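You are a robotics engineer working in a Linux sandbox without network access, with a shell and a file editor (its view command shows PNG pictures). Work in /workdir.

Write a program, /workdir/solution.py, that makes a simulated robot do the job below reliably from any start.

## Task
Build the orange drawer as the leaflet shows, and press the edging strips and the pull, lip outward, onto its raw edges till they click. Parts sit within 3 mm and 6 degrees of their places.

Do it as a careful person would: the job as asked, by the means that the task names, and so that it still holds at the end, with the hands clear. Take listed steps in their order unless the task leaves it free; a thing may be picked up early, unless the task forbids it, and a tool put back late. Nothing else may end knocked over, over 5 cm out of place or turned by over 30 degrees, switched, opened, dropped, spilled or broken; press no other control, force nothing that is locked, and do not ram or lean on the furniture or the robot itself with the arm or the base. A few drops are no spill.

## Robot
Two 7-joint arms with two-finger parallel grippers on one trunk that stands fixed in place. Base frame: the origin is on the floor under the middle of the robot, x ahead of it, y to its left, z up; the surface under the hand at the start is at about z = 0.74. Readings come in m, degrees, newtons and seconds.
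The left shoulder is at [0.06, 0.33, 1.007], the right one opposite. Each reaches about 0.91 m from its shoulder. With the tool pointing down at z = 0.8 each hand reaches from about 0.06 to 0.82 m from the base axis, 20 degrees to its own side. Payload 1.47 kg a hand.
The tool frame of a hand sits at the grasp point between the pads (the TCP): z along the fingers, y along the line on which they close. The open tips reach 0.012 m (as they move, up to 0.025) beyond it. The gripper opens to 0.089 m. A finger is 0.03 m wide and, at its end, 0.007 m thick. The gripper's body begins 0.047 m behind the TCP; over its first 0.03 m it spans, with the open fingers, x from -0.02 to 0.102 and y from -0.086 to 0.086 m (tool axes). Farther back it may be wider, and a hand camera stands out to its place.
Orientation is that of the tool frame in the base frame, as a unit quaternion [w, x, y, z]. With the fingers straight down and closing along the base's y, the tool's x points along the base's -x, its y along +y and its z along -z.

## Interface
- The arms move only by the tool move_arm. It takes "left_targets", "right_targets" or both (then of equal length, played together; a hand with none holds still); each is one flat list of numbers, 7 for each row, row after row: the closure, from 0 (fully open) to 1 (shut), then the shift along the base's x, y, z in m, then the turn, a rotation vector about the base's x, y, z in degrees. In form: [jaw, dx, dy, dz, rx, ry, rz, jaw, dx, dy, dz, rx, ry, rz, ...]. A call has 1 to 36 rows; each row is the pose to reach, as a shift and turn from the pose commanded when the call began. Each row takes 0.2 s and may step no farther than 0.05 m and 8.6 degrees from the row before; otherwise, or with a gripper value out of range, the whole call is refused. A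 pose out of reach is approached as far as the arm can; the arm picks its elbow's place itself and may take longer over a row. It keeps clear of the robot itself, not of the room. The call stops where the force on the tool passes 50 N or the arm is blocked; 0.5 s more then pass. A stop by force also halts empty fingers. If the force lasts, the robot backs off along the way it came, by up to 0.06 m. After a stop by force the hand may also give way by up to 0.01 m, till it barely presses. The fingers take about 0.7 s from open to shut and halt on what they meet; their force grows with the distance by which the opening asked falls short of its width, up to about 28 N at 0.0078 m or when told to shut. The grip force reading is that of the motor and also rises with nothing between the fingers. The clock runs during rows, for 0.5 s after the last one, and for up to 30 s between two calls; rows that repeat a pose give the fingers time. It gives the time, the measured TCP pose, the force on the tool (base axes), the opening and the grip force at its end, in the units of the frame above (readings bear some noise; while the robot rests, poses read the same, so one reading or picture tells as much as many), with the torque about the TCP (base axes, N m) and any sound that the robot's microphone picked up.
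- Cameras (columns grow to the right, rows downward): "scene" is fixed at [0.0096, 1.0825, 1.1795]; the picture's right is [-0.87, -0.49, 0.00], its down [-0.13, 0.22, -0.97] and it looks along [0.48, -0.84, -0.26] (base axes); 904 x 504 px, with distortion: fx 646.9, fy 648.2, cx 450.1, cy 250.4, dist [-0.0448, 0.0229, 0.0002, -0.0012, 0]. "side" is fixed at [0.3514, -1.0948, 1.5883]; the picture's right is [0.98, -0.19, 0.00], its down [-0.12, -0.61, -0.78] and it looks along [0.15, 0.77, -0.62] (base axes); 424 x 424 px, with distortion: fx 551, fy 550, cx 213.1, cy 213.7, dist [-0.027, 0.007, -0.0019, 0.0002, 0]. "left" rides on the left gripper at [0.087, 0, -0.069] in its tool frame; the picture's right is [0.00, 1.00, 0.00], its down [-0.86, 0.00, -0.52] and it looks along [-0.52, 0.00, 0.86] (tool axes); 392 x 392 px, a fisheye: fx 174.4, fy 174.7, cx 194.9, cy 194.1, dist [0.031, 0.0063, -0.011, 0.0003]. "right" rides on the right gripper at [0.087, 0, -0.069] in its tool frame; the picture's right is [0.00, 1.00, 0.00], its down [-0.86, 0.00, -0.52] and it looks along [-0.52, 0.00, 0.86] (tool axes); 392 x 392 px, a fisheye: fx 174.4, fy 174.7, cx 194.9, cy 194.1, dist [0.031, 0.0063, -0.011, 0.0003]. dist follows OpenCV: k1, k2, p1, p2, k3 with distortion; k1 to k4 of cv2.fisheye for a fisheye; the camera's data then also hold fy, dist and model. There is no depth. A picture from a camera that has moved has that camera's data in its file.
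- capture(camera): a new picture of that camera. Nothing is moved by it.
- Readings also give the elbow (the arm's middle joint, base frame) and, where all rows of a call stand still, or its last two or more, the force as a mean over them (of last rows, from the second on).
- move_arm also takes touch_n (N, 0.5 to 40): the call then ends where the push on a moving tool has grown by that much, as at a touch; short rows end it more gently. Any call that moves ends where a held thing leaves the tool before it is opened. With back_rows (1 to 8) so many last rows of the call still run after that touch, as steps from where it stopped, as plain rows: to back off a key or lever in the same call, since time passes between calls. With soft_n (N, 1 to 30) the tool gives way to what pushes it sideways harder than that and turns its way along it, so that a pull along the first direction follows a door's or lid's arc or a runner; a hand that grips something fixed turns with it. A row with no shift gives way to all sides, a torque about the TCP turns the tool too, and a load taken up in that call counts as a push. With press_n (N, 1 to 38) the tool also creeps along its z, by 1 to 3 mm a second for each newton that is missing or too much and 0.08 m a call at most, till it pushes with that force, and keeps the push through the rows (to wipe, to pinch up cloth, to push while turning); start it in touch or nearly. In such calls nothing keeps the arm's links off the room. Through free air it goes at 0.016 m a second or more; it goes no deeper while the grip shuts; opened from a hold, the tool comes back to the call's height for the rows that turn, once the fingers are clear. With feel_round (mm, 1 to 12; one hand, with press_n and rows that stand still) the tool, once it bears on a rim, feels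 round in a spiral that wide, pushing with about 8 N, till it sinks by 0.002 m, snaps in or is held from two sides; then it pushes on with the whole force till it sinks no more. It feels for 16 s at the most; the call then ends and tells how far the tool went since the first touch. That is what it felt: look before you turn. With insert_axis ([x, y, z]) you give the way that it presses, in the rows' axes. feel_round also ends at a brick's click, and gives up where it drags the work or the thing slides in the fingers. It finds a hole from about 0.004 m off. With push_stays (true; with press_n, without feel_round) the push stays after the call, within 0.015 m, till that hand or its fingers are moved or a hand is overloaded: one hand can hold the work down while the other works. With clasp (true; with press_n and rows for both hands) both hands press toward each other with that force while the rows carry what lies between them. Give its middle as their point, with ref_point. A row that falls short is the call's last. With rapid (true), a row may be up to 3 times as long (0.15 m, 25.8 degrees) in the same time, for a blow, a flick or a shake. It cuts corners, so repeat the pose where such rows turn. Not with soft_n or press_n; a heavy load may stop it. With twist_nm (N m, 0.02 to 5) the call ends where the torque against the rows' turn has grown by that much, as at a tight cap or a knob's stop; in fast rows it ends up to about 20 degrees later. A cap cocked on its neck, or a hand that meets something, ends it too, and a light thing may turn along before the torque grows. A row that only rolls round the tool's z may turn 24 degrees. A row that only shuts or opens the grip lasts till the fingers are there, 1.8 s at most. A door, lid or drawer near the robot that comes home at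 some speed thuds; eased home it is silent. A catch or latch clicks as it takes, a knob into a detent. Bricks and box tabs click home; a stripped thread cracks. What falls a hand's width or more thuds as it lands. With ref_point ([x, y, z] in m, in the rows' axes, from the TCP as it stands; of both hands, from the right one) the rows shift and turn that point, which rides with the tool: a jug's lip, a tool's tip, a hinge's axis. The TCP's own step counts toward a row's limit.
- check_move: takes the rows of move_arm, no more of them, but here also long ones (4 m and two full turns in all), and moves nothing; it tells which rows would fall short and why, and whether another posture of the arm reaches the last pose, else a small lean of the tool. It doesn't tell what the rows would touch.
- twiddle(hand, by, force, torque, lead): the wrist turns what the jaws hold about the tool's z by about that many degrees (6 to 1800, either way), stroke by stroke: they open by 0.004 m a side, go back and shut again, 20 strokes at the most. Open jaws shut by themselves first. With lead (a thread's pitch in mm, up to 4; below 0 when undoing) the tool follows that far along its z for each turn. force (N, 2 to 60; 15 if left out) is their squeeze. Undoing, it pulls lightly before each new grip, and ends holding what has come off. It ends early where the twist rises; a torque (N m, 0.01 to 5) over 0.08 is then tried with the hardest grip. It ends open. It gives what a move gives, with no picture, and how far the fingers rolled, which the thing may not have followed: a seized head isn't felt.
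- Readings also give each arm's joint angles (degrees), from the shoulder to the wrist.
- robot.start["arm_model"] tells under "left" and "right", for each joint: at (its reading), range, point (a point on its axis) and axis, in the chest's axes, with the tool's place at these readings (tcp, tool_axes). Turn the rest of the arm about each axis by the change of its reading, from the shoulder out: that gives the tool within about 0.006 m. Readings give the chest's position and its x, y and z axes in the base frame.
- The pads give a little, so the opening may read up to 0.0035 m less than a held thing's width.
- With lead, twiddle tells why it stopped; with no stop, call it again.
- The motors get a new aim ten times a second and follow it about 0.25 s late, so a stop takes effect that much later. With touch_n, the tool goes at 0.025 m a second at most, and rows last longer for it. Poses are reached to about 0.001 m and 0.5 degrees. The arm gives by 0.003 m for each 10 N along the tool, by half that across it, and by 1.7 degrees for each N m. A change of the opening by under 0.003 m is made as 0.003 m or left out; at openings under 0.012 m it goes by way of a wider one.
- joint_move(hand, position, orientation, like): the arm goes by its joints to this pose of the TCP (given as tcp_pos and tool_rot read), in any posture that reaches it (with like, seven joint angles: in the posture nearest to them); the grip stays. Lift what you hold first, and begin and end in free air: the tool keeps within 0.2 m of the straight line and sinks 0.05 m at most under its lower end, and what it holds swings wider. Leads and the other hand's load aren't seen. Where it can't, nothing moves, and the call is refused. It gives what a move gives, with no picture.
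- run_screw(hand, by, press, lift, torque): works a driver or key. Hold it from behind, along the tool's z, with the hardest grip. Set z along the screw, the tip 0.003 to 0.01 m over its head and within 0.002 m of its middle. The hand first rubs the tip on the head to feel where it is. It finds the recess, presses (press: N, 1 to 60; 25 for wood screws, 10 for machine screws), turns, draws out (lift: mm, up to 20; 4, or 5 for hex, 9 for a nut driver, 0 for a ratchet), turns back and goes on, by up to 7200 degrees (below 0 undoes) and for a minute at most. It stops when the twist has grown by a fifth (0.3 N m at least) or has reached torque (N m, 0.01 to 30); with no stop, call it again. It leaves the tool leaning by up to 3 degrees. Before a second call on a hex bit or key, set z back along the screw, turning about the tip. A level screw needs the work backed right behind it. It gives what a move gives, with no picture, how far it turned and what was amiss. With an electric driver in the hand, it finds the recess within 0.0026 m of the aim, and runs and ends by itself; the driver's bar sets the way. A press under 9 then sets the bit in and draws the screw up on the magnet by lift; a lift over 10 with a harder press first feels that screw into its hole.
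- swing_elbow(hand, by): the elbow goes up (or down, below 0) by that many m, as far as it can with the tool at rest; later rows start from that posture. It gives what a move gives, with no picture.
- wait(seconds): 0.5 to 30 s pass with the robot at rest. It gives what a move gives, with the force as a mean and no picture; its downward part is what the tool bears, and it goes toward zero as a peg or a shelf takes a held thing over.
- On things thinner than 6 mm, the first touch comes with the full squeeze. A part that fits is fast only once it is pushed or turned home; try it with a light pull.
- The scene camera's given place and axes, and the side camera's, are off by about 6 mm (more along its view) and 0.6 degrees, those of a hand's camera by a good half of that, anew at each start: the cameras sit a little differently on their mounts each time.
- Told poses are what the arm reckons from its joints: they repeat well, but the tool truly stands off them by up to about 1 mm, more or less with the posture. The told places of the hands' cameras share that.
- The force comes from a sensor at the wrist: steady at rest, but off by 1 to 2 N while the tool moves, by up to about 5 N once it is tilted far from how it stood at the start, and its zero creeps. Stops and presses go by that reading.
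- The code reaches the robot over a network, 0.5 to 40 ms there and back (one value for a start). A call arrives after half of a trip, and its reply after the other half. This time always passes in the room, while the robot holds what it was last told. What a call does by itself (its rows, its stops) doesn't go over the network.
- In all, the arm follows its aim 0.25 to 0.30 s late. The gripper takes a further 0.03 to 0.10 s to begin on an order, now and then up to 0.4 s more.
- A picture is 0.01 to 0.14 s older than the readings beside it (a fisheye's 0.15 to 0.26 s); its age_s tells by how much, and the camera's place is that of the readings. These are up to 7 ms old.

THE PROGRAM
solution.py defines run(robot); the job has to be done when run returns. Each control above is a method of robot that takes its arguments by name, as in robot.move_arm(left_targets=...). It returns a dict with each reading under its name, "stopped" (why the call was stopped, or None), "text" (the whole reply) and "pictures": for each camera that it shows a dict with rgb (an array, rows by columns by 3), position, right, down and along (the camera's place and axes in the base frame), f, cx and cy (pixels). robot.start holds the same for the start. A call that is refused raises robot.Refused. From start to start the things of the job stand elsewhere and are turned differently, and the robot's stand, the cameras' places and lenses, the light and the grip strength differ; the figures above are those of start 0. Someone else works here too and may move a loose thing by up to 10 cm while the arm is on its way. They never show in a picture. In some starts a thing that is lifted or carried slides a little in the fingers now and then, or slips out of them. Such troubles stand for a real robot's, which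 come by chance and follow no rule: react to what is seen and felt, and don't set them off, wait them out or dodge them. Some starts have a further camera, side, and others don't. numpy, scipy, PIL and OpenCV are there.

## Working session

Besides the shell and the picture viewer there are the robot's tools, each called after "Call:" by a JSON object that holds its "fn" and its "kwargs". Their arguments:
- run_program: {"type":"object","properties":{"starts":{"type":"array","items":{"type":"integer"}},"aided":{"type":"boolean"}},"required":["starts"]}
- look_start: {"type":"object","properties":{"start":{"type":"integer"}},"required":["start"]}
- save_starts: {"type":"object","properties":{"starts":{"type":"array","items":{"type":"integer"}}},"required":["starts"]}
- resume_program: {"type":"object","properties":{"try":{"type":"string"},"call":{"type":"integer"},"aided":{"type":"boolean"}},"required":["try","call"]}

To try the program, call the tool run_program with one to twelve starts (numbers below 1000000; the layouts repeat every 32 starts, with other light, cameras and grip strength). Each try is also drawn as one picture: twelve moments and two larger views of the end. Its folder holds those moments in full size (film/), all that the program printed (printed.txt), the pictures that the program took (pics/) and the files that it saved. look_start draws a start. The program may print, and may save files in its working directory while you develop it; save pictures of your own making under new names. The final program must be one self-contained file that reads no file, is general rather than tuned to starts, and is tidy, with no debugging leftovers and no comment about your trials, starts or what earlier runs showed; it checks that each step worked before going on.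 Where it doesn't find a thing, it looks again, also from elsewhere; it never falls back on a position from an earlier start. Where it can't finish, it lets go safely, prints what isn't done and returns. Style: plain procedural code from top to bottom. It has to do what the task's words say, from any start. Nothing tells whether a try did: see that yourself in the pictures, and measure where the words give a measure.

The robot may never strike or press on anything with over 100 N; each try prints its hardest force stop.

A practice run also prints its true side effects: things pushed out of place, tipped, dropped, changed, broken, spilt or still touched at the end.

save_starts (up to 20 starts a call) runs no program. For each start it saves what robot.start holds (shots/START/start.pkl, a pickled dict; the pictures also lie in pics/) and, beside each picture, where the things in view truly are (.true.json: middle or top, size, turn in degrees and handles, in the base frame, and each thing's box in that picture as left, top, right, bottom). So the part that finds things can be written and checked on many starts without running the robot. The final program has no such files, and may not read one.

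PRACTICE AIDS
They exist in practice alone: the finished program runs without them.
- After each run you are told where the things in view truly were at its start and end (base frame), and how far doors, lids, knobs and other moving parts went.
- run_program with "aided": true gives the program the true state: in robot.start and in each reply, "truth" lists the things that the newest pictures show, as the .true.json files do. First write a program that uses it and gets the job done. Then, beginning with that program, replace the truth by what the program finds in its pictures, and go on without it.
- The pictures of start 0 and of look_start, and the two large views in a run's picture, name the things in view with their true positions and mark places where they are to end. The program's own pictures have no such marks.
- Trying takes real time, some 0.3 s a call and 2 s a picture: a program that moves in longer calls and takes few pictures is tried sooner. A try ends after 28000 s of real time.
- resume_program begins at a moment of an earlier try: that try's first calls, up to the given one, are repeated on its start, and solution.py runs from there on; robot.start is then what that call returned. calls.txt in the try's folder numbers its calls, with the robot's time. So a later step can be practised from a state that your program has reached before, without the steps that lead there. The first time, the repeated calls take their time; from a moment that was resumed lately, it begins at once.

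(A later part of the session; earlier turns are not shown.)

```bash
cd /workdir && cat src/e_grip.py
```

```text
# ---------------------------------------------------------------- taking hold of parts

# A finger's thickness at each distance from its tip.
FINGER_SHAPE = np.array([[0, 0], [0, 7], [7, 10], [15, 14], [30, 15], [45, 20], [52, 29], [58, 38], [72, 65]]) / 1000


def grasp(kind, way, roll, along, deepest=0.028):
    """A grip across a part. way (1 or -1) tells toward which end the camera stands; along counts
    toward that end, and roll about that direction, with 0 for a grip from the part's top."""
    turned = flat(0, 0, 0, 90 - 90 * way) @ rolled(roll)
    between = [solid for solid in SOLIDS[kind] if solid[0, 0] - 0.018 < way * along < solid[1, 0] + 0.018]
    points = apply(inv(turned), corners(between))
    low, high = points.min(0), points.max(0)
    width = high[1] - low[1]
    depth = min(high[2] - low[2] + 0.002, deepest,
                deepest if kind in WALLS else 0.0065 if kind in STRIPS and roll == 0 else 0.018)
    pose = turned @ frame((along, (low[1] + high[1]) / 2, high[2] + tip_length(width) - depth)) @ DOWN
    return SimpleNamespace(pose=pose, width=width, depth=depth, roll=roll, along=along, way=way)


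def usual_along(kind):
    """Near the middle of a part, with one of its ends in the camera's view, a strip's as a single edge."""
    return max(-0.018 if kind in STRIPS else 0, SIZE[kind][0] / 2 - 0.106)


def end_along(kind):
    return min(SIZE[kind][0] / 2 - 0.015, 0.075)


def hold_of(part):
    """How the finger tips stand on a held part, in the terms of grasp."""
    way = 1 if part.grip[0, 0] > 0 else -1
    tips = flat(0, 0, 0, 90 - 90 * way) @ inv(part.grip) @ frame((0, 0, TIP)) @ DOWN
    return SimpleNamespace(way=way, roll=bearing([tips[2, 2], -tips[1, 2]]), pitch=np.degrees(np.arcsin(tips[0, 2])),
                           along=tips[0, 3], depth=-tips[2, 3])


def hand_points(width):
    """Points on the outside of the fingers at this opening, and under the camera."""
    fingers = [(x, side * (width / 2 + out), tip_length(width) - up)
               for up, out in FINGER_SHAPE for side in (-1, 1) for x in np.linspace(-0.016, 0.016, 5)]
    return np.array(fingers + [(x, y, -0.055) for x in (0.075, 0.1) for y in (-0.015, 0.015)])


def room_for_hand(start, goal, width, solids):
    """How near a hand at this opening comes to the solids on its way between two poses."""
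    return distances([apply(pose, hand_points(width)) for pose in line(goal, start, 0.008) + [goal]], solids).min()


def ways_to_sit(kind, place):
    return [place] if kind in ONE_WAY else [place, place @ HALF_TURN]


def grasp_choices(part):
    """Grips from as nearly above as the part allows: from its top if that is up, else by an end."""
    kind, choices = part.kind, []
    for way in (1, -1):
        upright = -way * roll_of(part.pose)
        roll = 90 * round(upright / 90)
        if kind in STRIPS and abs(upright - roll) > (30 if roll == 0 else 22):
            roll = upright
        usual, end = usual_along(kind), end_along(kind)
        for along in (usual, usual - 0.018, usual + 0.018, usual + 0.035, end, -end, 1.3 * end, -1.3 * end):
            if abs(along) < SIZE[kind][0] / 2 - 0.01:
                choices += [grasp(kind, way, roll, along, deepest) for deepest in (0.028, 0.011)]
    return choices


def plan_pick(hand, part, place):
    """The grip with most room round the fingers and least trouble later, with the opening and
    the tool poses for it in the part's frame."""
    kind, plans = part.kind, []
    others = [solid for solid in obstacles(part) if distances(spine(kind, part.pose), [solid]).min() < 0.12]
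    floors = {TABLE, max(TABLE, apply(part.pose, corners(SOLIDS[kind]))[:, 2].min() + 0.001)}
    for grip, gap, tilt, floor in product(grasp_choices(part), (0.008, 0.004), (0, -14, 14), floors):
        pivot = (0, 0, tip_length(grip.width) - grip.depth / 2)
        ideal = part.pose @ grip.pose
        slant = roll_of(ideal @ DOWN)
        tilt += np.clip(slant, -28, 28) - slant
        goal = leaned(hand, nudge(ideal @ frame(pivot), [0, 0, 0, tilt, 0, 0]) @ ideal, pivot)
        askew = offset(ideal, goal)[3:]
        width = min(OPEN, grip.width + 2 * gap + np.radians(abs(askew)) @ [grip.depth, 0, 0.03])
        lowest = apply(goal, np.r_[hand_points(width), hand_points(grip.width)])[:, 2].min()
        lift = max(0, floor + 0.001 - lowest)
        goal = raised(goal, lift)
        start = frame(-ideal[:3, 2] * (grip.depth + 0.012)) @ goal
        room = room_for_hand(start, goal, width, others)
        cost = 0.25 * np.linalg.norm(askew) + 3 * lift / grip.depth - 100 * (gap + grip.depth)
        cost += np.interp(room, [0, 0.001, 0.005], [25, 8, 0])
        cost += 8 * sum(np.linalg.norm((goal - failed)[:2, 3]) < 0.012 for failed in cell.blocked)
        cost += (wrist_turn(hand, goal) / 110) ** 4
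        if grip.roll == 0:
            cost += 40 * abs(grip.along - usual_along(kind)) + 3 * (not end_in_view(kind, grip.along))
            cost += 3 * (not reaches(hand, kind, place, inv(grip.pose)))
            cost += min((wrist_turn(hand, cell.drawer @ seat @ grip.pose) / 110) ** 4
                        for seat in ways_to_sit(kind, place))
        else:
            cost += 40 * abs(abs(grip.along) - end_along(kind)) + 1.5 * (hands_apart(hand, grip.roll, 0) is None)
        held = inv(nudge(grip.pose @ frame(pivot), [0, 0, -1000 * lift, 0, askew[1], 0]) @ grip.pose)
        plans.append(SimpleNamespace(cost=cost, room=room, grip=grip, width=width, held=held,
                                     start=inv(part.pose) @ start, goal=inv(part.pose) @ goal))
    return min(plans, key=lambda plan: plan.cost)


def forget(part):
    cell.loose = [other for other in cell.loose if other is not part]
    cell.last_seen[part.kind] = part.pose


def shut_on(hand, width):
    """Shut the fingers. Returns whether they hold something of about this width."""
    set_jaw(hand, 0)
    log(' gripped', opening(hand) * 1000, 'of', width * 1000, force(hand), cell.reading[hand + '_torque'])  # DEV
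    return max(0.002, width - 0.006) < opening(hand) < width + 0.004


def check_place(hand, part, tolerance):
    """Check that a part still lies as it did, and note its place anew if that is off by over tolerance (mm)."""
    seen = fit([snap(hand)], alone(part.kind), part.pose, (2, 2, 0.5, 0.1, 0.2, 1), (12, 3, 2), obstacles(part))
    log(' checked', seen.score, seen.ends, seen.change)  # DEV
    if seen.score + 0.3 * seen.ends < 0.46 or seen.ends < 0.1 and seen.score < 0.6:
        forget(part)
        raise RuntimeError(f'the {part.kind} is no longer where it was seen')
    if abs(seen.change[:2]).max() > tolerance:
        part.pose = seen.pose


def pick(hand, part, place):
    """Take a loose part and lift it."""
    kind = part.kind
    pictures = examine(hand, part) if part.fallen or kind in STRIPS else []
    park(OTHER[hand])
    plan = plan_pick(hand, part, place)
    log('pick', hand, kind, 'roll', plan.grip.roll, 'along', plan.grip.along * 1000, 'cost', plan.cost, 'room', plan.room * 1000)  # DEV
    cell.jaw[hand] = plan.width
    travel(hand, part.pose @ plan.start)
    check_place(hand, part, 2 if pictures else 0)
    if move(hand, leaned(hand, part.pose @ plan.start), 0.02, touch_n=8):
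        check_place(hand, part, 2)
        move(hand, part.pose @ plan.goal, 0.004, touch_n=6)
    goal = part.pose @ plan.goal
    short = np.linalg.norm((tool(hand) - goal)[:3, 3])
    forget(part)
    if short > max(0.0025, 0.35 * plan.grip.depth) or not shut_on(hand, plan.grip.width):
        cell.blocked.append(goal)
        set_jaw(hand, plan.width)
        back_off(hand, 0.04)
        raise RuntimeError(f'the fingers did not get round the {kind}')
    part.grip, part.grasp = frame((0, 0, offset(tool(hand), goal)[2] / 1000)) @ plan.held, plan.grip
    cell.held[hand] = part
    move(hand, leaned(hand, raised(cell.aim[hand], 0.025)), 0.01)


def measure_grip(hand, pictures, blockers=(), afresh=True):
    """See how the part sits in the fingers, in which it may have slid or swung.
    Unless measured afresh, it is taken to have kept its place lengthwise."""
    part, axes = cell.held[hand], pictures[0].tool @ frame((0, 0, TIP - 0.01))
    loose = 0.4 if part.kind in STRIPS else 1
    spread = np.array([1.5 if afresh else 0.3, 0.7, loose, 0.1, 0.7 * loose, 0.4])
    if len(pictures) > 1:
        spread = np.array([2, 1.5, 1.5, 2 if part.grasp.roll % 90 or part.kind == 'pull' else 0.1, 1, 0.7])

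    def best_from(pose, changes, spread, ends_weight, doubt):
        fits = [fit(pictures, alone(part.kind), nudge(axes, change) @ pose, spread, (12, 3, 2), blockers, axes)
                for change in changes]
        return max(fits, key=lambda seen: seen.score + ends_weight * seen.ends
                   - doubt * min(1, np.linalg.norm(offset(pose, seen.pose)) / 6))

    expected = pictures[0].tool @ part.grip
    slips = product([0], [0], np.arange(0, part.grasp.depth * 1000 - 3, 4), [0], range(-16, 17, 4), [0])
    seen = best_from(expected, slips, spread, 0.05, 0.06 / loose)
    if afresh:
        shifts = [(along, 0, 0, 0, 0, 0) for along in range(-18, 19, 6)]
        seen = best_from(seen.pose, shifts, spread * [1, 1, 0.2, 1, 0.2, 1], 1, 0.3)
    log(' held', seen.score, seen.ends, offset(axes, seen.pose @ inv(expected) @ axes))  # DEV
    if seen.score + 0.3 * seen.ends < 0.46:
        raise RuntimeError(f'the {part.kind} does not sit in the fingers as it should')
    part.grip = inv(pictures[0].tool) @ seen.pose


def end_in_view(kind, along):
    return 0.045 < SIZE[kind][0] / 2 - along < 0.122


def stretch_over(hand, kind, seat, grip):
    """The arm's stretch when it lines a part up over a seat."""
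    return stretch(hand, raised(seat @ inv(grip), WAY_IN[kind][0, 0]))


def reaches(hand, kind, place, grip):
    return any(stretch_over(hand, kind, cell.drawer @ way, grip) < REACH + 0.004 for way in ways_to_sit(kind, place))


def ready(hand, place):
    """Whether the hand can set its part in place as it holds it now."""
    part = cell.held[hand]
    hold = hold_of(part)
    if part.grasp.roll == 0 and hold.depth < 0.003:
        raise RuntimeError(f'the {part.kind} is about to slip')
    return (abs(hold.roll) < 10 and abs(hold.pitch) < (22 if part.kind in WALLS else 8)
            and end_in_view(part.kind, hold.along) and reaches(hand, part.kind, place, part.grip))


def hands_apart(giver, giver_roll, taker_roll):
    """The angle between two hands that hold one part at these rolls; None where they can't meet so."""
    angle = SIDE[giver] * (taker_roll - giver_roll) % 360
    return angle if 68 < angle < 202 else None


def hand_over(giver, place):
    """Pass the part to the other hand, which takes it by its top if it can, and else so that the
    first hand can take it back that way. Returns the hand that holds it."""
    taker, part = OTHER[giver], cell.held[giver]
    kind, hold = part.kind, hold_of(part)
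    grips = [grasp(kind, hold.way, 0, usual_along(kind) + farther) for farther in (0, 0.018)]
    if not any(reaches(hand, kind, place, inv(grips[0].pose)) for hand in HANDS):
        raise RuntimeError(f'neither hand reaches the place of the {kind}')
    grips = [grip for grip in grips if reaches(taker, kind, place, inv(grip.pose))]
    grips += [grasp(kind, hold.way, SIDE[giver] * roll, end * end_along(kind))
              for roll in (180, 90, 270) for end in (-1, 1)]
    grips = [grip for grip in grips
             if hands_apart(giver, hold.roll, grip.roll) and abs(grip.along - hold.along) > 0.042]
    if not grips:
        raise RuntimeError(f'there is no room on the {kind} for the second hand')
    grip = grips[0]
    roll = -SIDE[giver] * hands_apart(giver, hold.roll, grip.roll) / 2 - hold.roll
    middle = frame((max(0.42, cell.turning_x - 0.05), 0, TABLE + 0.21))
    meeting = middle @ rolled(roll) @ flat(0, 0, 0, 90 - 90 * hold.way) @ inv(to_middle(kind))
    log('hand over', giver, kind, np.array([hold.roll, hold.pitch, hold.along * 1000, hold.depth * 1000]), 'to', grip.roll, grip.along * 1000)  # DEV
    park(taker)
    cell.jaw[taker] = min(OPEN, grip.width + 0.024)
    if not (travel(giver, meeting @ inv(part.grip)) and travel(taker, meeting @ grip.pose @ frame((0, 0, -0.06)))):
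        raise RuntimeError('the hands could not meet')
    for distance in (grip.depth + 0.012, 0):
        pictures = [snap(giver), snap(taker)]
        measure_grip(giver, pictures, [(picture.tool, picture.gripper) for picture in pictures])
        if not move(taker, tool(giver) @ part.grip @ grip.pose @ frame((0, 0, -distance)), 0.005, touch_n=4):
            back_off(taker, 0.06)
            raise RuntimeError(f'the second hand met the {kind} too soon')
    if not shut_on(taker, grip.width):
        set_jaw(taker, grip.width + 0.024)
        back_off(taker, 0.06)
        raise RuntimeError(f'the second hand did not get hold of the {kind}')
    cell.held[giver], cell.held[taker] = None, part
    set_jaw(giver, min(OPEN, part.grasp.width + 0.024))
    part.grip, part.grasp = inv(grip.pose), grip
    back_off(giver, 0.06)
    park(giver)
    return taker


def free_spot(hand, kind):
    """A bare place on the table, near the hand, within easy reach and beside the drawer's lane."""
    length, others = SIZE[kind][0] + 0.03, obstacles()
    patch = np.array(list(product(np.linspace(-length / 2, length / 2, 17), np.linspace(-0.05, 0.05, 9), [0.01])))
    spots = [flat(x, y, TABLE, yaw) for x in np.arange(0.3, cell.turning_x + 0.12, 0.02)
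             for y in np.arange(*cell.table[:, 1], 0.02) for yaw in (0, 90)]

    def cost(spot):
        points = apply(spot, patch)
        columns, rows = np.int32((points[:, :2] - WORK_AREA[0]) / GRID).T
        crowded = (distances(points, others) < 0.012) | (abs(points[:, 1] - cell.drawer[1, 3]) < 0.13)
        awkward = not 0.25 < stretch(hand, raised(spot, 0.1) @ DOWN) < REACH - 0.01
        return (np.linalg.norm((spot - tool(hand))[:2, 3]) + 2 * np.mean(~cell.bare[rows, columns])
                + 20 * crowded.mean() + 3 * awkward)

    return min((spot for spot in spots if inside([cell.table], apply(spot, patch)[:, :2]).all()), key=cost)


def let_go(hand):
    """Take the push off the held part, open the fingers a little and draw them back."""
    cell.held[hand] = None
    move(hand, raised(cell.aim[hand], max(0, (tool(hand) - cell.aim[hand])[2, 3])))
    set_jaw(hand, opening(hand) + 0.013)
    back_off(hand, 0.04)


def put_down(hand):
    """Set the held part down on a free spot."""
    part = cell.held[hand]
    spot = free_spot(hand, part.kind)
    pose = spot @ frame(turn=(0, hold_of(part).pitch, 0)) @ DOWN
    pose = min((pose, spot @ HALF_TURN @ inv(spot) @ pose), key=lambda pose: abs(wrist_turn(hand, pose)))
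    points = apply(pose @ part.grip, corners(SOLIDS[part.kind]))
    pose = frame((*(spot[:2, 3] - points[:, :2].mean(0)), TABLE - points[:, 2].min())) @ pose
    log('put down', part.kind, offset(np.eye(4), spot))  # DEV
    park(OTHER[hand])
    travel(hand, pose)
    if move(hand, leaned(hand, raised(pose, 0.008)), 0.01, touch_n=4):
        move(hand, leaned(hand, raised(pose, -0.01)), 0.0015, touch_n=2.5)
    part.pose, part.fallen = tool(hand) @ part.grip, True
    cell.loose.append(part)
    let_go(hand)
```

```bash
cd /workdir && cat src/f_build.py
```

```text
# ---------------------------------------------------------------- building

def usual_hand(kind):
    return 'left' if kind in WALLS or kind == 'pull' else 'right'


def locate_drawer():
    """Find the drawer, looking from farther and farther round if need be."""
    x, y = cell.drawer[:2, 3]
    for ahead, aside in ((0, 0), (0.1, 0.05), (-0.1, -0.05), (0, 0.22), (0, -0.22)):
        hand = 'left' if y + aside > 0.15 else 'right'
        pictures = [look_from(hand, viewpoint(hand, x + ahead + dx, y + aside + dy, 0.33, 20))
                    for dx, dy in ((-0.1, -0.02), (0, 0.07), (0.08, -0.05))]
        if find_drawer(pictures):
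            cell.unsure = False
            return
    raise RuntimeError("the drawer's bottom is nowhere to be seen")


def measure_drawer(picture, blockers=()):
    """See just where the drawer lies, which slides easily."""
    guesses = [cell.drawer @ frame((x, y, 0)) for x, y in product((0, -0.008, 0.008, -0.016, 0.016), repeat=2)]
    fits = [fit([picture], cell.built, guess, (2, 2, 0.7, 0.05, 0.05, 0.8), (10, 3, 2), blockers) for guess in guesses]
    seen = max(fits, key=lambda seen: seen.weakest + 0.05 * (seen is fits[0]))
    log(' drawer', seen.score, seen.weakest, offset(cell.drawer, seen.pose)[[0, 1, 2, 5]])  # DEV
    if seen.weakest < 0.57:
        raise RuntimeError('the drawer is no longer where it was seen')
    cell.drawer = level(seen.pose)


def pressing_way(hand):
    """The arm gives outward under a push, so it has to press a little inward to push straight down."""
    return np.r_[-0.33 * unit(tool(hand)[:2, 3] - SHOULDER[hand][:2]), -1]


def poise(hand, point):
    """Bring the shut fingers just over a point of the drawer. Returns the tool pose at which they touch it."""
    tip = tip_length(0)
    goal = min((cell.drawer @ point @ flat(0, 0, tip, turn) @ DOWN for turn in (0, 180)),
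               key=lambda pose: abs(wrist_turn(hand, pose)))
    goal = leaned(hand, goal, (0, 0, tip))
    over = leaned(hand, raised(goal, 0.028))
    if (abs(offset(over, tool(hand))) > (160, 25, 35, 25, 25, 25)).any() or not move(hand, over):
        travel(hand, goal)
        move(hand, over, 0.02, touch_n=6)
    return goal


def press(hand, point, push, drag=0.0):
    """Press on a point of the drawer with the shut fingers, if they meet it at about its height,
    and draw it toward the robot by drag. Returns how much too high the point then stands."""
    def excess():
        tips = apply(tool(hand), list(product((-0.01, 0.01), (-0.004, 0.004), [tip_length(0)])))
        return tips[:, 2].min() - BOTTOM_HEIGHT - point[2, 3]

    move(hand, raised(poise(hand, point), -0.008), 0.004, touch_n=4)
    way, start = pressing_way(hand), cell.aim[hand]
    if abs(excess()) < 0.0055:
        poses = [start] * 5 + line(start, frame((-drag, 0, 0)) @ start, 0.008)
        follow(hand, poses, press_n=push, insert_axis=way.tolist())
    result = excess()
    eased = frame(-way * GIVE * force(hand)[2]) @ cell.aim[hand]
    clear = leaned(hand, raised(eased, 0.03))
    follow(hand, line(cell.aim[hand], eased, 0.008) + [eased] + line(eased, clear, 0.015))
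    cell.aim[hand] = tool(hand)
    return result


def distance_to_drag(margin):
    """How much nearer the drawer has to lie for upright hands to reach its open places, as far as the
    table goes; below 0 where it stands out over the table's edge."""
    room = apply(cell.drawer, DOWELS)[:, 0].min() - cell.table[0, 0]
    if room < -0.005:
        return room - 0.02
    shift = 0
    while shift < room - 0.025 + margin and any(
            stretch_over(usual_hand(kind), kind, frame((-shift, 0, 0)) @ cell.drawer @ place,
                         inv(grasp(kind, 1, 0, 0).pose)) > REACH - margin for kind, place in cell.to_do):
        shift += 0.005
    return shift


def clear_lane(shift):
    """Set aside the parts that lie in the drawer's way, or so near its place that no hand could get at them later."""
    for kind, _ in cell.to_do:
        if shift and missing(kind):
            search(kind)
    lane = [(frame((-way, 0, 0)) @ cell.drawer, [box(212, 172, 80, -20)]) for way in np.linspace(0, shift, 12)]
    for part in list(cell.loose):
        points = spine(part.kind, part.pose)
        in_the_way = shift and distances(points, lane).min() < 0.018
        if in_the_way or distances(points.mean(0), lane[-1:]) < (0.045 if part.kind in STRIPS else 0.028):
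            hand = usual_hand(part.kind)
            pick(hand, part, dict(STEPS)[part.kind][0])
            measure_grip(hand, [snap(hand)])
            put_down(hand)


def bring_near():
    """Draw the drawer within reach if it is not, having cleared its way."""
    shift = distance_to_drag(0) and distance_to_drag(0.015)
    if shift or len(cell.built) == 1:
        clear_lane(shift)
    if not shift:
        return
    hand = nearer_hand(cell.drawer)
    log('DRAG', shift * 1000, hand, 'edge', cell.table[0, 0] * 1000)  # DEV
    park(OTHER[hand])
    set_jaw(hand, 0)
    inner = [place for kind, place in cell.built if kind == 'bottom' or kind in DIVIDERS]
    middle = max(inner, key=lambda place: place[2, 3])
    poise(hand, middle)
    measure_drawer(snap(hand))
    press(hand, middle, 25, shift)
    cell.drawer = frame((-shift, 0, 0)) @ cell.drawer
    locate_drawer()
    if distance_to_drag(0):
        raise RuntimeError('the drawer did not come along')


def seat_pose(hand, place, height=0.0, aside=0.0):
    """The tool pose at which the held part sits in its place, or so far above it and toward the back."""
    return cell.drawer @ frame((0, aside, height)) @ place @ inv(cell.held[hand].grip)


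def measure_both(hand, afresh):
    """See the held part and the drawer in one picture, so that the camera's errors cancel."""
    picture, part = snap(hand), cell.held[hand]
    measure_grip(hand, [picture], solids_of(cell.built, cell.drawer), afresh)
    measure_drawer(picture, solids_of(alone(part.kind), picture.tool @ part.grip))


def wiggle(hand, radius, twist, depth):
    """Lean the held part lightly on what it bears on, and rub it to and fro in all directions."""
    start = cell.aim[hand]
    middle = frame(depth * pressing_way(hand)) @ start
    poses = [middle]
    for row in range(1, 35):
        out, way = radius * np.sin(row * np.pi / 4), row * np.pi / 32
        poses.append(nudge(middle, [out * np.cos(way), out * np.sin(way), 0, 0, 0, twist * np.sin(row / 2.7)]) @ middle)
    follow(hand, poses + [middle])


def work_down(hand, goal):
    """Lower the held part to a tool pose, wiggling it into its guides where it bears. Returns whether it got there."""
    for vigour in (None, (1.8, 0.3, 0.0015), (2.2, 1, 0.002), (3, 1.6, 0.003)):
        if vigour:
            wiggle(hand, *vigour)
        drift = np.clip((tool(hand) - cell.aim[hand])[:2, 3], -0.001, 0.001) * (not vigour)
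        move(hand, frame((*-drift, 0)) @ goal, 0.0017, touch_n=2.5)
        log(' stage', (goal - seat_pose(hand, cell.to_do[0][1]))[2, 3] * 1000, bool(vigour), offset(level(goal), level(tool(hand)))[[0, 1, 2, 5]])  # DEV
        if cell.clicked or (tool(hand) - goal)[2, 3] < 0.003:
            return True
    return False


def enter(hand, place):
    """Line the held part up over its place and take it down its way. Returns whether it is in."""
    first, lined_up, *stages = WAY_IN[cell.held[hand].kind]
    if not all(move(hand, seat_pose(hand, place, *stage), 0.01, touch_n=4) for stage in (first, lined_up)):
        return False
    measure_both(hand, afresh=False)
    return all(work_down(hand, seat_pose(hand, place, *stage)) for stage in stages)


def insert(hand, place):
    """Set the held part into its place and let go of it. Returns the hand that did so."""
    part = cell.held[hand]
    for _ in range(8):
        if not ready(hand, place):
            hand = hand_over(hand, place)
            continue
        place = min(ways_to_sit(part.kind, place), key=lambda way: abs(wrist_turn(hand, seat_pose(hand, way)))
                    + 2e4 * max(0, stretch_over(hand, part.kind, cell.drawer @ way, part.grip) - REACH))
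        park(OTHER[hand])
        # A little way along from its place, the part's end shows against the plain table.
        travel(hand, seat_pose(hand, place) @ frame((0.028, 0, 0)))
        measure_both(hand, afresh=True)
        if ready(hand, place) and enter(hand, place):
            break
    else:
        raise RuntimeError(f'the {part.kind} does not go into its place')
    move(hand, raised(cell.aim[hand], -0.012), 0.002, touch_n=6)
    log(' pushed', (tool(hand) - seat_pose(hand, place))[2, 3] * 1000, cell.clicked)  # DEV
    cell.last_seen[part.kind] = cell.drawer @ place
    let_go(hand)
    measure_drawer(snap(hand), solids_of([(part.kind, place)], cell.drawer))
    return hand


def press_home(hand, kind, place):
    """Press a part down along its length, till it stands at its height and, if a strip, has clicked."""
    park(OTHER[hand])
    set_jaw(hand, 0)
    for push in (10, 18) if kind in DIVIDERS else (28, 36):
        heights = []
        for share in (0, -0.3, 0.3) if kind in STRIPS else (-0.3, 0.3):
            heights.append(press(hand, place @ frame((share * SIZE[kind][0], 0, 0)), push))
            if abs(heights[-1]) > 0.007:
                raise RuntimeError(f'the {kind} is not in its place')
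        log('PRESSED', kind, np.array(heights) * 1000, cell.clicked)  # DEV
        seated = all(-0.0035 < height < 0.0022 for height in heights[-2:])
        if seated and (cell.clicked or kind not in STRIPS):
            return
    raise RuntimeError(f'the {kind} has not clicked' if seated else f'the {kind} does not sit in its place')


def fetch(kind, place):
    """Pick up a part of this kind. Returns the hand that holds it."""
    if missing(kind):
        search(kind)
    parts = [part for part in cell.loose if part.kind == kind]
    part = min(parts, key=lambda part: np.linalg.norm((part.pose - cell.drawer)[:2, 3]) - part.fallen)
    hand = usual_hand(kind)
    if stretch(hand, raised(level(part.pose), TIP) @ DOWN) > REACH + 0.13:
        hand = nearer_hand(part.pose)
    pick(hand, part, place)
    return hand


def add_part():
    """Carry out the leaflet's next step."""
    kind, place = cell.to_do[0]
    if cell.unsure:
        locate_drawer()
    bring_near()
    hand = usual_hand(kind) if cell.clicked else insert(fetch(kind, place), place)
    press_home(hand, kind, place)
    cell.built.append(cell.to_do.pop(0))
    cell.clicked = False


def prepare():
    """Find the bottom, set up the cameras on it, and find the loose parts and the table's near edge."""
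    locate_drawer()
    cell.turning_x = max(0.4, cell.drawer[0, 3] - 0.03)
    calibrate('right')
    calibrate('left')
    pictures = survey(0)
    find_table(pictures)
    for kind in WALLS[::-1] + DIVIDERS + STRIPS:
        find_parts(pictures, kind)
    for kind in RACKS:
        find_rack(pictures, kind)
    cell.views = pictures  # DEV


def inspect():
    """Look the drawer over, and count what is not seen in its place as still to do."""
    pictures = look_around(nearer_hand(cell.drawer), cell.drawer)
    if not find_drawer(pictures):
        locate_drawer()
        raise RuntimeError('the drawer is no longer where it was seen')
    for step in cell.built[1:]:
        kind, place = step
        others = solids_of([other for other in cell.built if other is not step], cell.drawer)
        seen = fit(pictures, alone(kind), cell.drawer @ place, (1, 1, 0.2, 0.2, 0.2, 0.5), (3, 2), others)
        log('inspect', kind, seen.score, seen.ends, seen.change)  # DEV
        if seen.score < 0.3 or np.linalg.norm(seen.change[:3]) > 3:
            cell.to_do.append(step)


def clear_hands():
    for hand in HANDS:
        park(hand)
        set_jaw(hand, OPEN)


def persist(step, tries):
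    """Try a step till it works, starting with empty hands after each trouble. Returns whether it did."""
    for _ in range(tries):
        try:
            for hand in HANDS:
                if cell.held[hand]:
                    put_down(hand)
            step()
            return True
        except (RuntimeError, cell.robot.Refused) as trouble:
            print('Trouble:', trouble)
            log('TROUBLE', trouble)  # DEV
            cell.unsure = True
    return False


def run(robot):
    cell.robot, cell.reading = robot, robot.start
    cell.aim = {hand: tool(hand) for hand in HANDS}  # the commanded poses
    cell.jaw = {hand: OPEN for hand in HANDS}  # the commanded openings
    cell.held = {hand: None for hand in HANDS}
    cell.mount = {hand: np.eye(4) for hand in HANDS}  # how far each camera sits off its given place
    cell.tint = {hand: np.zeros(2) for hand in HANDS}  # each camera's colour cast
    cell.drawer = flat(0.52, 0, BOTTOM_HEIGHT, 0)  # the search for it begins straight ahead
    cell.unsure = True  # whether the drawer has to be found anew
    cell.turning_x = 0.48  # how far ahead the hands may make wide turns
    cell.built = alone('bottom')
    cell.to_do = [(kind, place) for kind, places in STEPS for place in places]
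    cell.clicked = False  # whether the part in work has been heard to click
    cell.racks, cell.loose, cell.last_seen = [], [], {}
    cell.blocked = []  # tool poses at which a grip has failed

    going = persist(prepare, 3)
    while going and cell.to_do:
        going = persist(add_part, 6)
    going = going and persist(inspect, 2)
    persist(clear_hands, 3)
    if cell.to_do:
        print('Not done:', ', '.join(kind for kind, _ in cell.to_do))
    else:
        print('The drawer is built.' if going else 'Not done: the last look at the drawer')
    log('END', len(cell.to_do))  # DEV
```

```bash
cd /workdir && cat src/c_vision.py
```

```text
# ---------------------------------------------------------------- measuring in pictures

def snap(hand):
    """A picture of a hand's camera, as brightness and two colour differences."""
    data = listen(cell.robot.capture(camera=hand))['pictures'][hand]
    half = opening(hand) * 500
    fingers = [box(34, 16, tip_length(opening(hand)) * 1000 + 1, -70, y=s * (half + 7.5)) for s in (-1, 1)]
    knuckles = [box(36, 45, -18, -70, y=s * (half + 24)) for s in (-1, 1)]
    mix = np.array([[0.33, 1, -0.5], [0.34, 0, 1], [0.33, -1, -0.5]], np.float32)
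    mix[:, 1:] -= mix[:, :1] * cell.tint[hand]
    picture = SimpleNamespace(
        hand=hand, tool=tool(hand), image=data['rgb'].astype(np.float32) @ mix,
        gripper=fingers + knuckles + [box(76, 150, -48, -200)],
        focal=np.array([data['f'], data['fy']]), centre=np.array([data['cx'], data['cy']]), dist=data['dist'])
    log_picture(picture, data)  # DEV
    return picture


def eye(picture):
    return picture.tool @ LENS @ cell.mount[picture.hand]


def project(picture, points):
    local = apply(inv(eye(picture)), points)
    radius = np.hypot(local[..., 0], local[..., 1]) + 1e-12
    angle = np.minimum(np.arctan2(radius, local[..., 2]), 1.3)
    scale = angle * np.polyval([*picture.dist[::-1], 1], angle ** 2) / radius
    return local[..., :2] * scale[..., None] * picture.focal + picture.centre


def colours(picture, points):
    pixels = project(picture, points).astype(np.float32)
    samples = cv2.remap(picture.image, pixels.reshape(1, -1, 2), None, cv2.INTER_LINEAR)
    return samples.reshape(*pixels.shape[:-1], 3)


def visible(picture, points, blockers):
    """Which points lie inside the picture and behind neither the gripper nor the blockers."""
    origin = eye(picture)[:3, 3]
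    seen = np.linalg.norm(project(picture, points) - picture.centre, axis=-1) < picture.image.shape[0] / 2 - 7
    points = points + unit(origin - points) * 0.0004
    for pose, boxes in [(picture.tool, picture.gripper), *blockers]:
        start = apply(inv(pose), origin)
        rays = (points - origin) @ pose[:3, :3] + 1e-12
        for low, high in boxes:
            a, b = (low - start) / rays, (high - start) / rays
            enter, leave = np.minimum(a, b).max(-1), np.maximum(a, b).min(-1)
            seen &= (enter >= leave) | (enter >= 1) | (leave <= 0)
    return seen


def dowel_outlines(origin):
    """Edge pieces on the dowels' outlines, as they are seen from a point."""
    rays = unit(DOWELS + [0, 0, 0.006] - origin)[:, None]
    sideways = unit(np.cross(rays, [0, 0, 1.0]))
    angles = np.radians([0, 0, 50, 90, 130, 180, 180, 230, 270, 310])[:, None]
    outward = sideways * np.cos(angles) + np.cross(rays, sideways) * np.sin(angles)
    rings = unit(outward * [1, 1, 0])[:, :, None] * DOWEL_RINGS[:, :1] + DOWEL_RINGS[:, 1:] * [0, 0, 1]
    outermost = (rings * outward[:, :, None]).sum(-1).argmax(-1)
    points = np.take_along_axis(rings, outermost[..., None, None], 2)[:, :, 0]
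    points[:, [0, 1, 5, 6], 2] = [0.003, 0.008, 0.003, 0.008]
    return (DOWELS[:, None] + points).reshape(-1, 3), np.cross(outward, rays).reshape(-1, 3) * 0.0007


def edges_in_view(picture, model, pose, blockers):
    """The model's edge pieces that the picture can show, with their normals in the picture."""
    origin = eye(picture)[:3, 3]
    pieces = [(pose @ place, *EDGES[kind]) for kind, place in model]
    if model[0][0] == 'bottom':
        pieces.append((pose, *dowel_outlines(apply(inv(pose), origin))))
    middles = np.concatenate([apply(place, points) for place, points, _ in pieces])
    halves = np.concatenate([spans @ place[:3, :3].T for place, _, spans in pieces])
    spans = project(picture, middles + halves) - project(picture, middles - halves)
    keep = visible(picture, middles, solids_of(model, pose) + list(blockers))
    keep &= np.linalg.norm(spans, axis=1) > 0.6
    middles, halves, spans = middles[keep], halves[keep], spans[keep]
    pixels, tangents = project(picture, middles), unit(spans)
    normals = tangents @ [[0, 1], [-1, 0]]
    # Of two edges that run together in the picture, only the nearer one is measured.
    apart = abs(pixels @ normals.T - (pixels * normals).sum(1))
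    along = abs(pixels @ tangents.T - (pixels * tangents).sum(1))
    depth = np.linalg.norm(np.cross(middles - origin, unit(halves)), axis=1)
    keep = ~((apart < 2) & (along < 0.6 * np.linalg.norm(spans, axis=1)) & (abs(tangents @ tangents.T) > 0.95)
             & (depth[:, None] > depth + 0.003)).any(1)
    return middles[keep], halves[keep], normals[keep]


def scan_edges(picture, model, pose, axes, reach, blockers):
    """For each edge piece in view: where it lies, how its picture moves with the model (pixels for
    each mm and degree about the axes), and the places and strengths of the steps in colour across it."""
    middles, halves, normals = edges_in_view(picture, model, pose, blockers)
    across = np.arange(-reach - 1, reach + 1.01, 0.5)
    profile = np.zeros((0, len(across), 3))
    if len(middles):
        pixels = project(picture, middles[:, None] + np.linspace(-0.86, 0.86, 7)[:, None] * halves[:, None])
        grid = (pixels[:, :, None] + across[:, None] * normals[:, None, None]).astype(np.float32)
        samples = cv2.remap(picture.image, grid.reshape(len(middles), -1, 2), None, cv2.INTER_CUBIC)
        profile = samples.reshape(len(middles), 7, len(across), 3).mean(1)
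    slope = np.linalg.norm(profile[:, 2:] - profile[:, :-2], axis=-1)
    before, here, after = slope[:, :-2], slope[:, 1:-1], slope[:, 2:]
    peak = (here >= before) & (here > after)
    places = across[2:-2] + peak * 0.25 * (before - after) / np.minimum(before - 2 * here + after, -1e-6)
    contrast = here / (profile[:, 2:-2, 0] + 30)
    pixels = project(picture, middles)
    shifts = np.stack([((project(picture, middles + axis * 1e-5) - pixels) * normals).sum(1) * 100
                       for axis in axes[:3, :3].T], axis=1)
    turns = np.cross(apply(inv(axes), middles), shifts) * np.radians(1000)
    return (apply(inv(pose), middles), halves @ pose[:3, :3], np.c_[shifts, turns], places,
            peak * contrast ** 2 / (contrast ** 2 + 0.05 ** 2))


def match(places, strengths, expected, blur):
    """Each edge piece's miss from its likeliest step in colour, and the weight of that step."""
    weights = strengths * np.exp(-0.5 * ((places - expected[:, None]) / blur) ** 2)
    best = (np.arange(len(places)), weights.argmax(1))
    return places[best] - expected, weights[best]


def coarse_change(gains, strengths, spread):
    """Search a few axes at a time for the change that lays most edges on steps in colour."""
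    soft = np.pad(cv2.GaussianBlur(cv2.dilate(strengths, np.ones((1, 3))), (5, 1), 0), ((0, 0), (1, 1)))
    middle, change = soft.shape[1] // 2, np.zeros(6)
    for group in ([1, 5], [0], [2, 4], [1, 3], [0]):
        trials = np.tile(change, (21 ** len(group), 1))
        trials[:, group] = np.array(list(product(np.linspace(-2.5, 2.5, 21), repeat=len(group)))) * spread[group]
        columns = np.clip(np.rint(trials @ gains.T * 2).astype(int) + middle, 0, 2 * middle)
        scores = soft[np.arange(len(soft)), columns].sum(1) - 0.1 * ((trials / spread) ** 2).sum(1)
        change = trials[scores.argmax()]
    return change


def fit(pictures, model, guess, spread, reaches=(8, 3, 2), blockers=(), axes=None):
    """Lay a model's edges on those in the pictures. spread tells how far off the guess may be,
    in mm and degrees, along and about the axes (the guess's level frame unless given)."""
    axes = level(guess) if axes is None else axes
    spread, total = np.array(spread, float), np.zeros(6)
    for reach in reaches:
        scans = [scan_edges(p, model, nudge(axes, total) @ guess, axes, reach, blockers) for p in pictures]
        middles, halves, gains, places, strengths = (np.concatenate(column) for column in zip(*scans))
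        change = coarse_change(gains, strengths, spread) if reach > 4 and len(gains) else np.zeros(6)
        for blur in min(reach, 3) * np.array([0.45, 0.4, 0.3, 0.3]):
            misses, weights = match(places, strengths, gains @ change, blur)
            firmness = gains.T @ (gains * weights[:, None]) / 0.16 + np.diag(spread ** -2)
            change += np.linalg.solve(firmness, gains.T @ (weights * misses) / 0.16 - (total + change) / spread ** 2)
        total += change
    weights = match(places, strengths, gains @ change, 0.8)[1]
    ends = (abs(halves[:, 0]) < 1e-5) & (abs(middles[:, 0]) > SIZE[model[0][0]][0] / 2 - 0.003)
    lengthwise, crosswise = (abs(halves[:, :2]) > 1e-5).T
    return SimpleNamespace(pose=nudge(axes, total) @ guess, change=total, firmness=firmness,
                           score=weights.sum() / (len(weights) + 3), merit=(weights - 0.45).sum(),
                           weakest=min(weights[way].sum() / (way.sum() + 1) for way in (lengthwise, crosswise)),
                           ends=weights[ends].sum() / (ends.sum() + 0.5))


def viewpoint(hand, x, y, height, yaw=0, pitch=25):
    """The tool pose that puts the camera this high over a point of the table, or as near to that
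    as the leaflet and the hand's own shoulder allow."""
    camera = flat(min(x, cell.turning_x + 0.15), y, TABLE + height, yaw)
    pose = camera @ DOWN @ frame(turn=(0, pitch, 0)) @ frame(-CAMERA)
    while stretch(hand, pose) < 0.19 or apply(pose, (0, 0, -0.25))[0] < 0.17:
        pose[0, 3] += 0.01
    return leaned(hand, pose, CAMERA)


def look_from(hand, pose):
    park(OTHER[hand])
    if not cell.held[hand]:
        cell.jaw[hand] = OPEN
    travel(hand, pose)
    return snap(hand)


def calibrate(hand):
    """Find how the camera sits on the hand, and its colour cast, from views all round the drawer's bottom."""
    x, y = cell.drawer[:2, 3]
    ahead = bearing(cell.drawer[:3, 3] - SHOULDER[hand])
    pictures = []
    for turn, height, pitch, out in ((-95, 0.25, 20, 0), (-90, 0.19, 0, 0.04), (0, 0.2, 15, 0.03),
                                     (0, 0.27, 30, 0), (90, 0.19, 0, 0.04), (95, 0.25, 20, 0)):
        spot = apply(flat(x - 0.02, y, 0, ahead + turn), (out, 0, 0))
        pictures.append(look_from(hand, viewpoint(hand, *spot[:2], height, ahead + turn, pitch)))
    model, wobble = alone('bottom'), np.diag(np.array([0.5, 0.5, 0.5, 0.1, 0.1, 0.1]) ** 2)
    for spread, reach in (((5, 5, 3, 0.3, 0.3, 1), 14), ((2, 2, 2, 0.5, 0.5, 0.5), 5), ((3, 3, 3, 1, 1, 1), 3)):
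        prior = np.array([4, 4, 5, 0.4, 0.4, 0.4, 50, 50, 0.3, 0.05, 0.05, 10]) ** -2.0
        so_far = np.r_[offset(np.eye(4), cell.mount[hand]), np.zeros(6)]
        firmness, pull, used = np.diag(prior), -prior * so_far, 0
        for picture in pictures:
            seen = fit([picture], model, cell.drawer, spread, (reach, 3, 2))
            if seen.score > 0.45:
                by_mount = [offset(seen.pose, nudge(eye(picture), step) @ seen.pose) * 100 for step in np.eye(6) / 100]
                gains = np.c_[-np.array(by_mount).T, np.eye(6)]
                trust = inv(inv(seen.firmness) + wobble)
                firmness += gains.T @ trust @ gains
                pull += gains.T @ trust @ offset(cell.drawer, seen.pose)
                used += 1
        change = np.linalg.solve(firmness, pull)
        cell.mount[hand] = cell.mount[hand] @ nudge(np.eye(4), change[:6])
        cell.drawer = cell.drawer @ flat(*change[6:8] / 1000, 0, change[11])
    plain = apply(cell.drawer, list(product((-0.06, 0, 0.06), (-0.05, 0, 0.05), [0])))
    grey = np.concatenate([colours(picture, plain) for picture in pictures])
    cell.tint[hand] += np.median(grey[:, 1:] / (grey[:, :1] + 1), axis=0)
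    log('mount', hand, offset(np.eye(4), cell.mount[hand]), offset(np.eye(4), cell.drawer), used)  # DEV
    if used < 4:
        raise RuntimeError('the bottom is not where it was seen')
```

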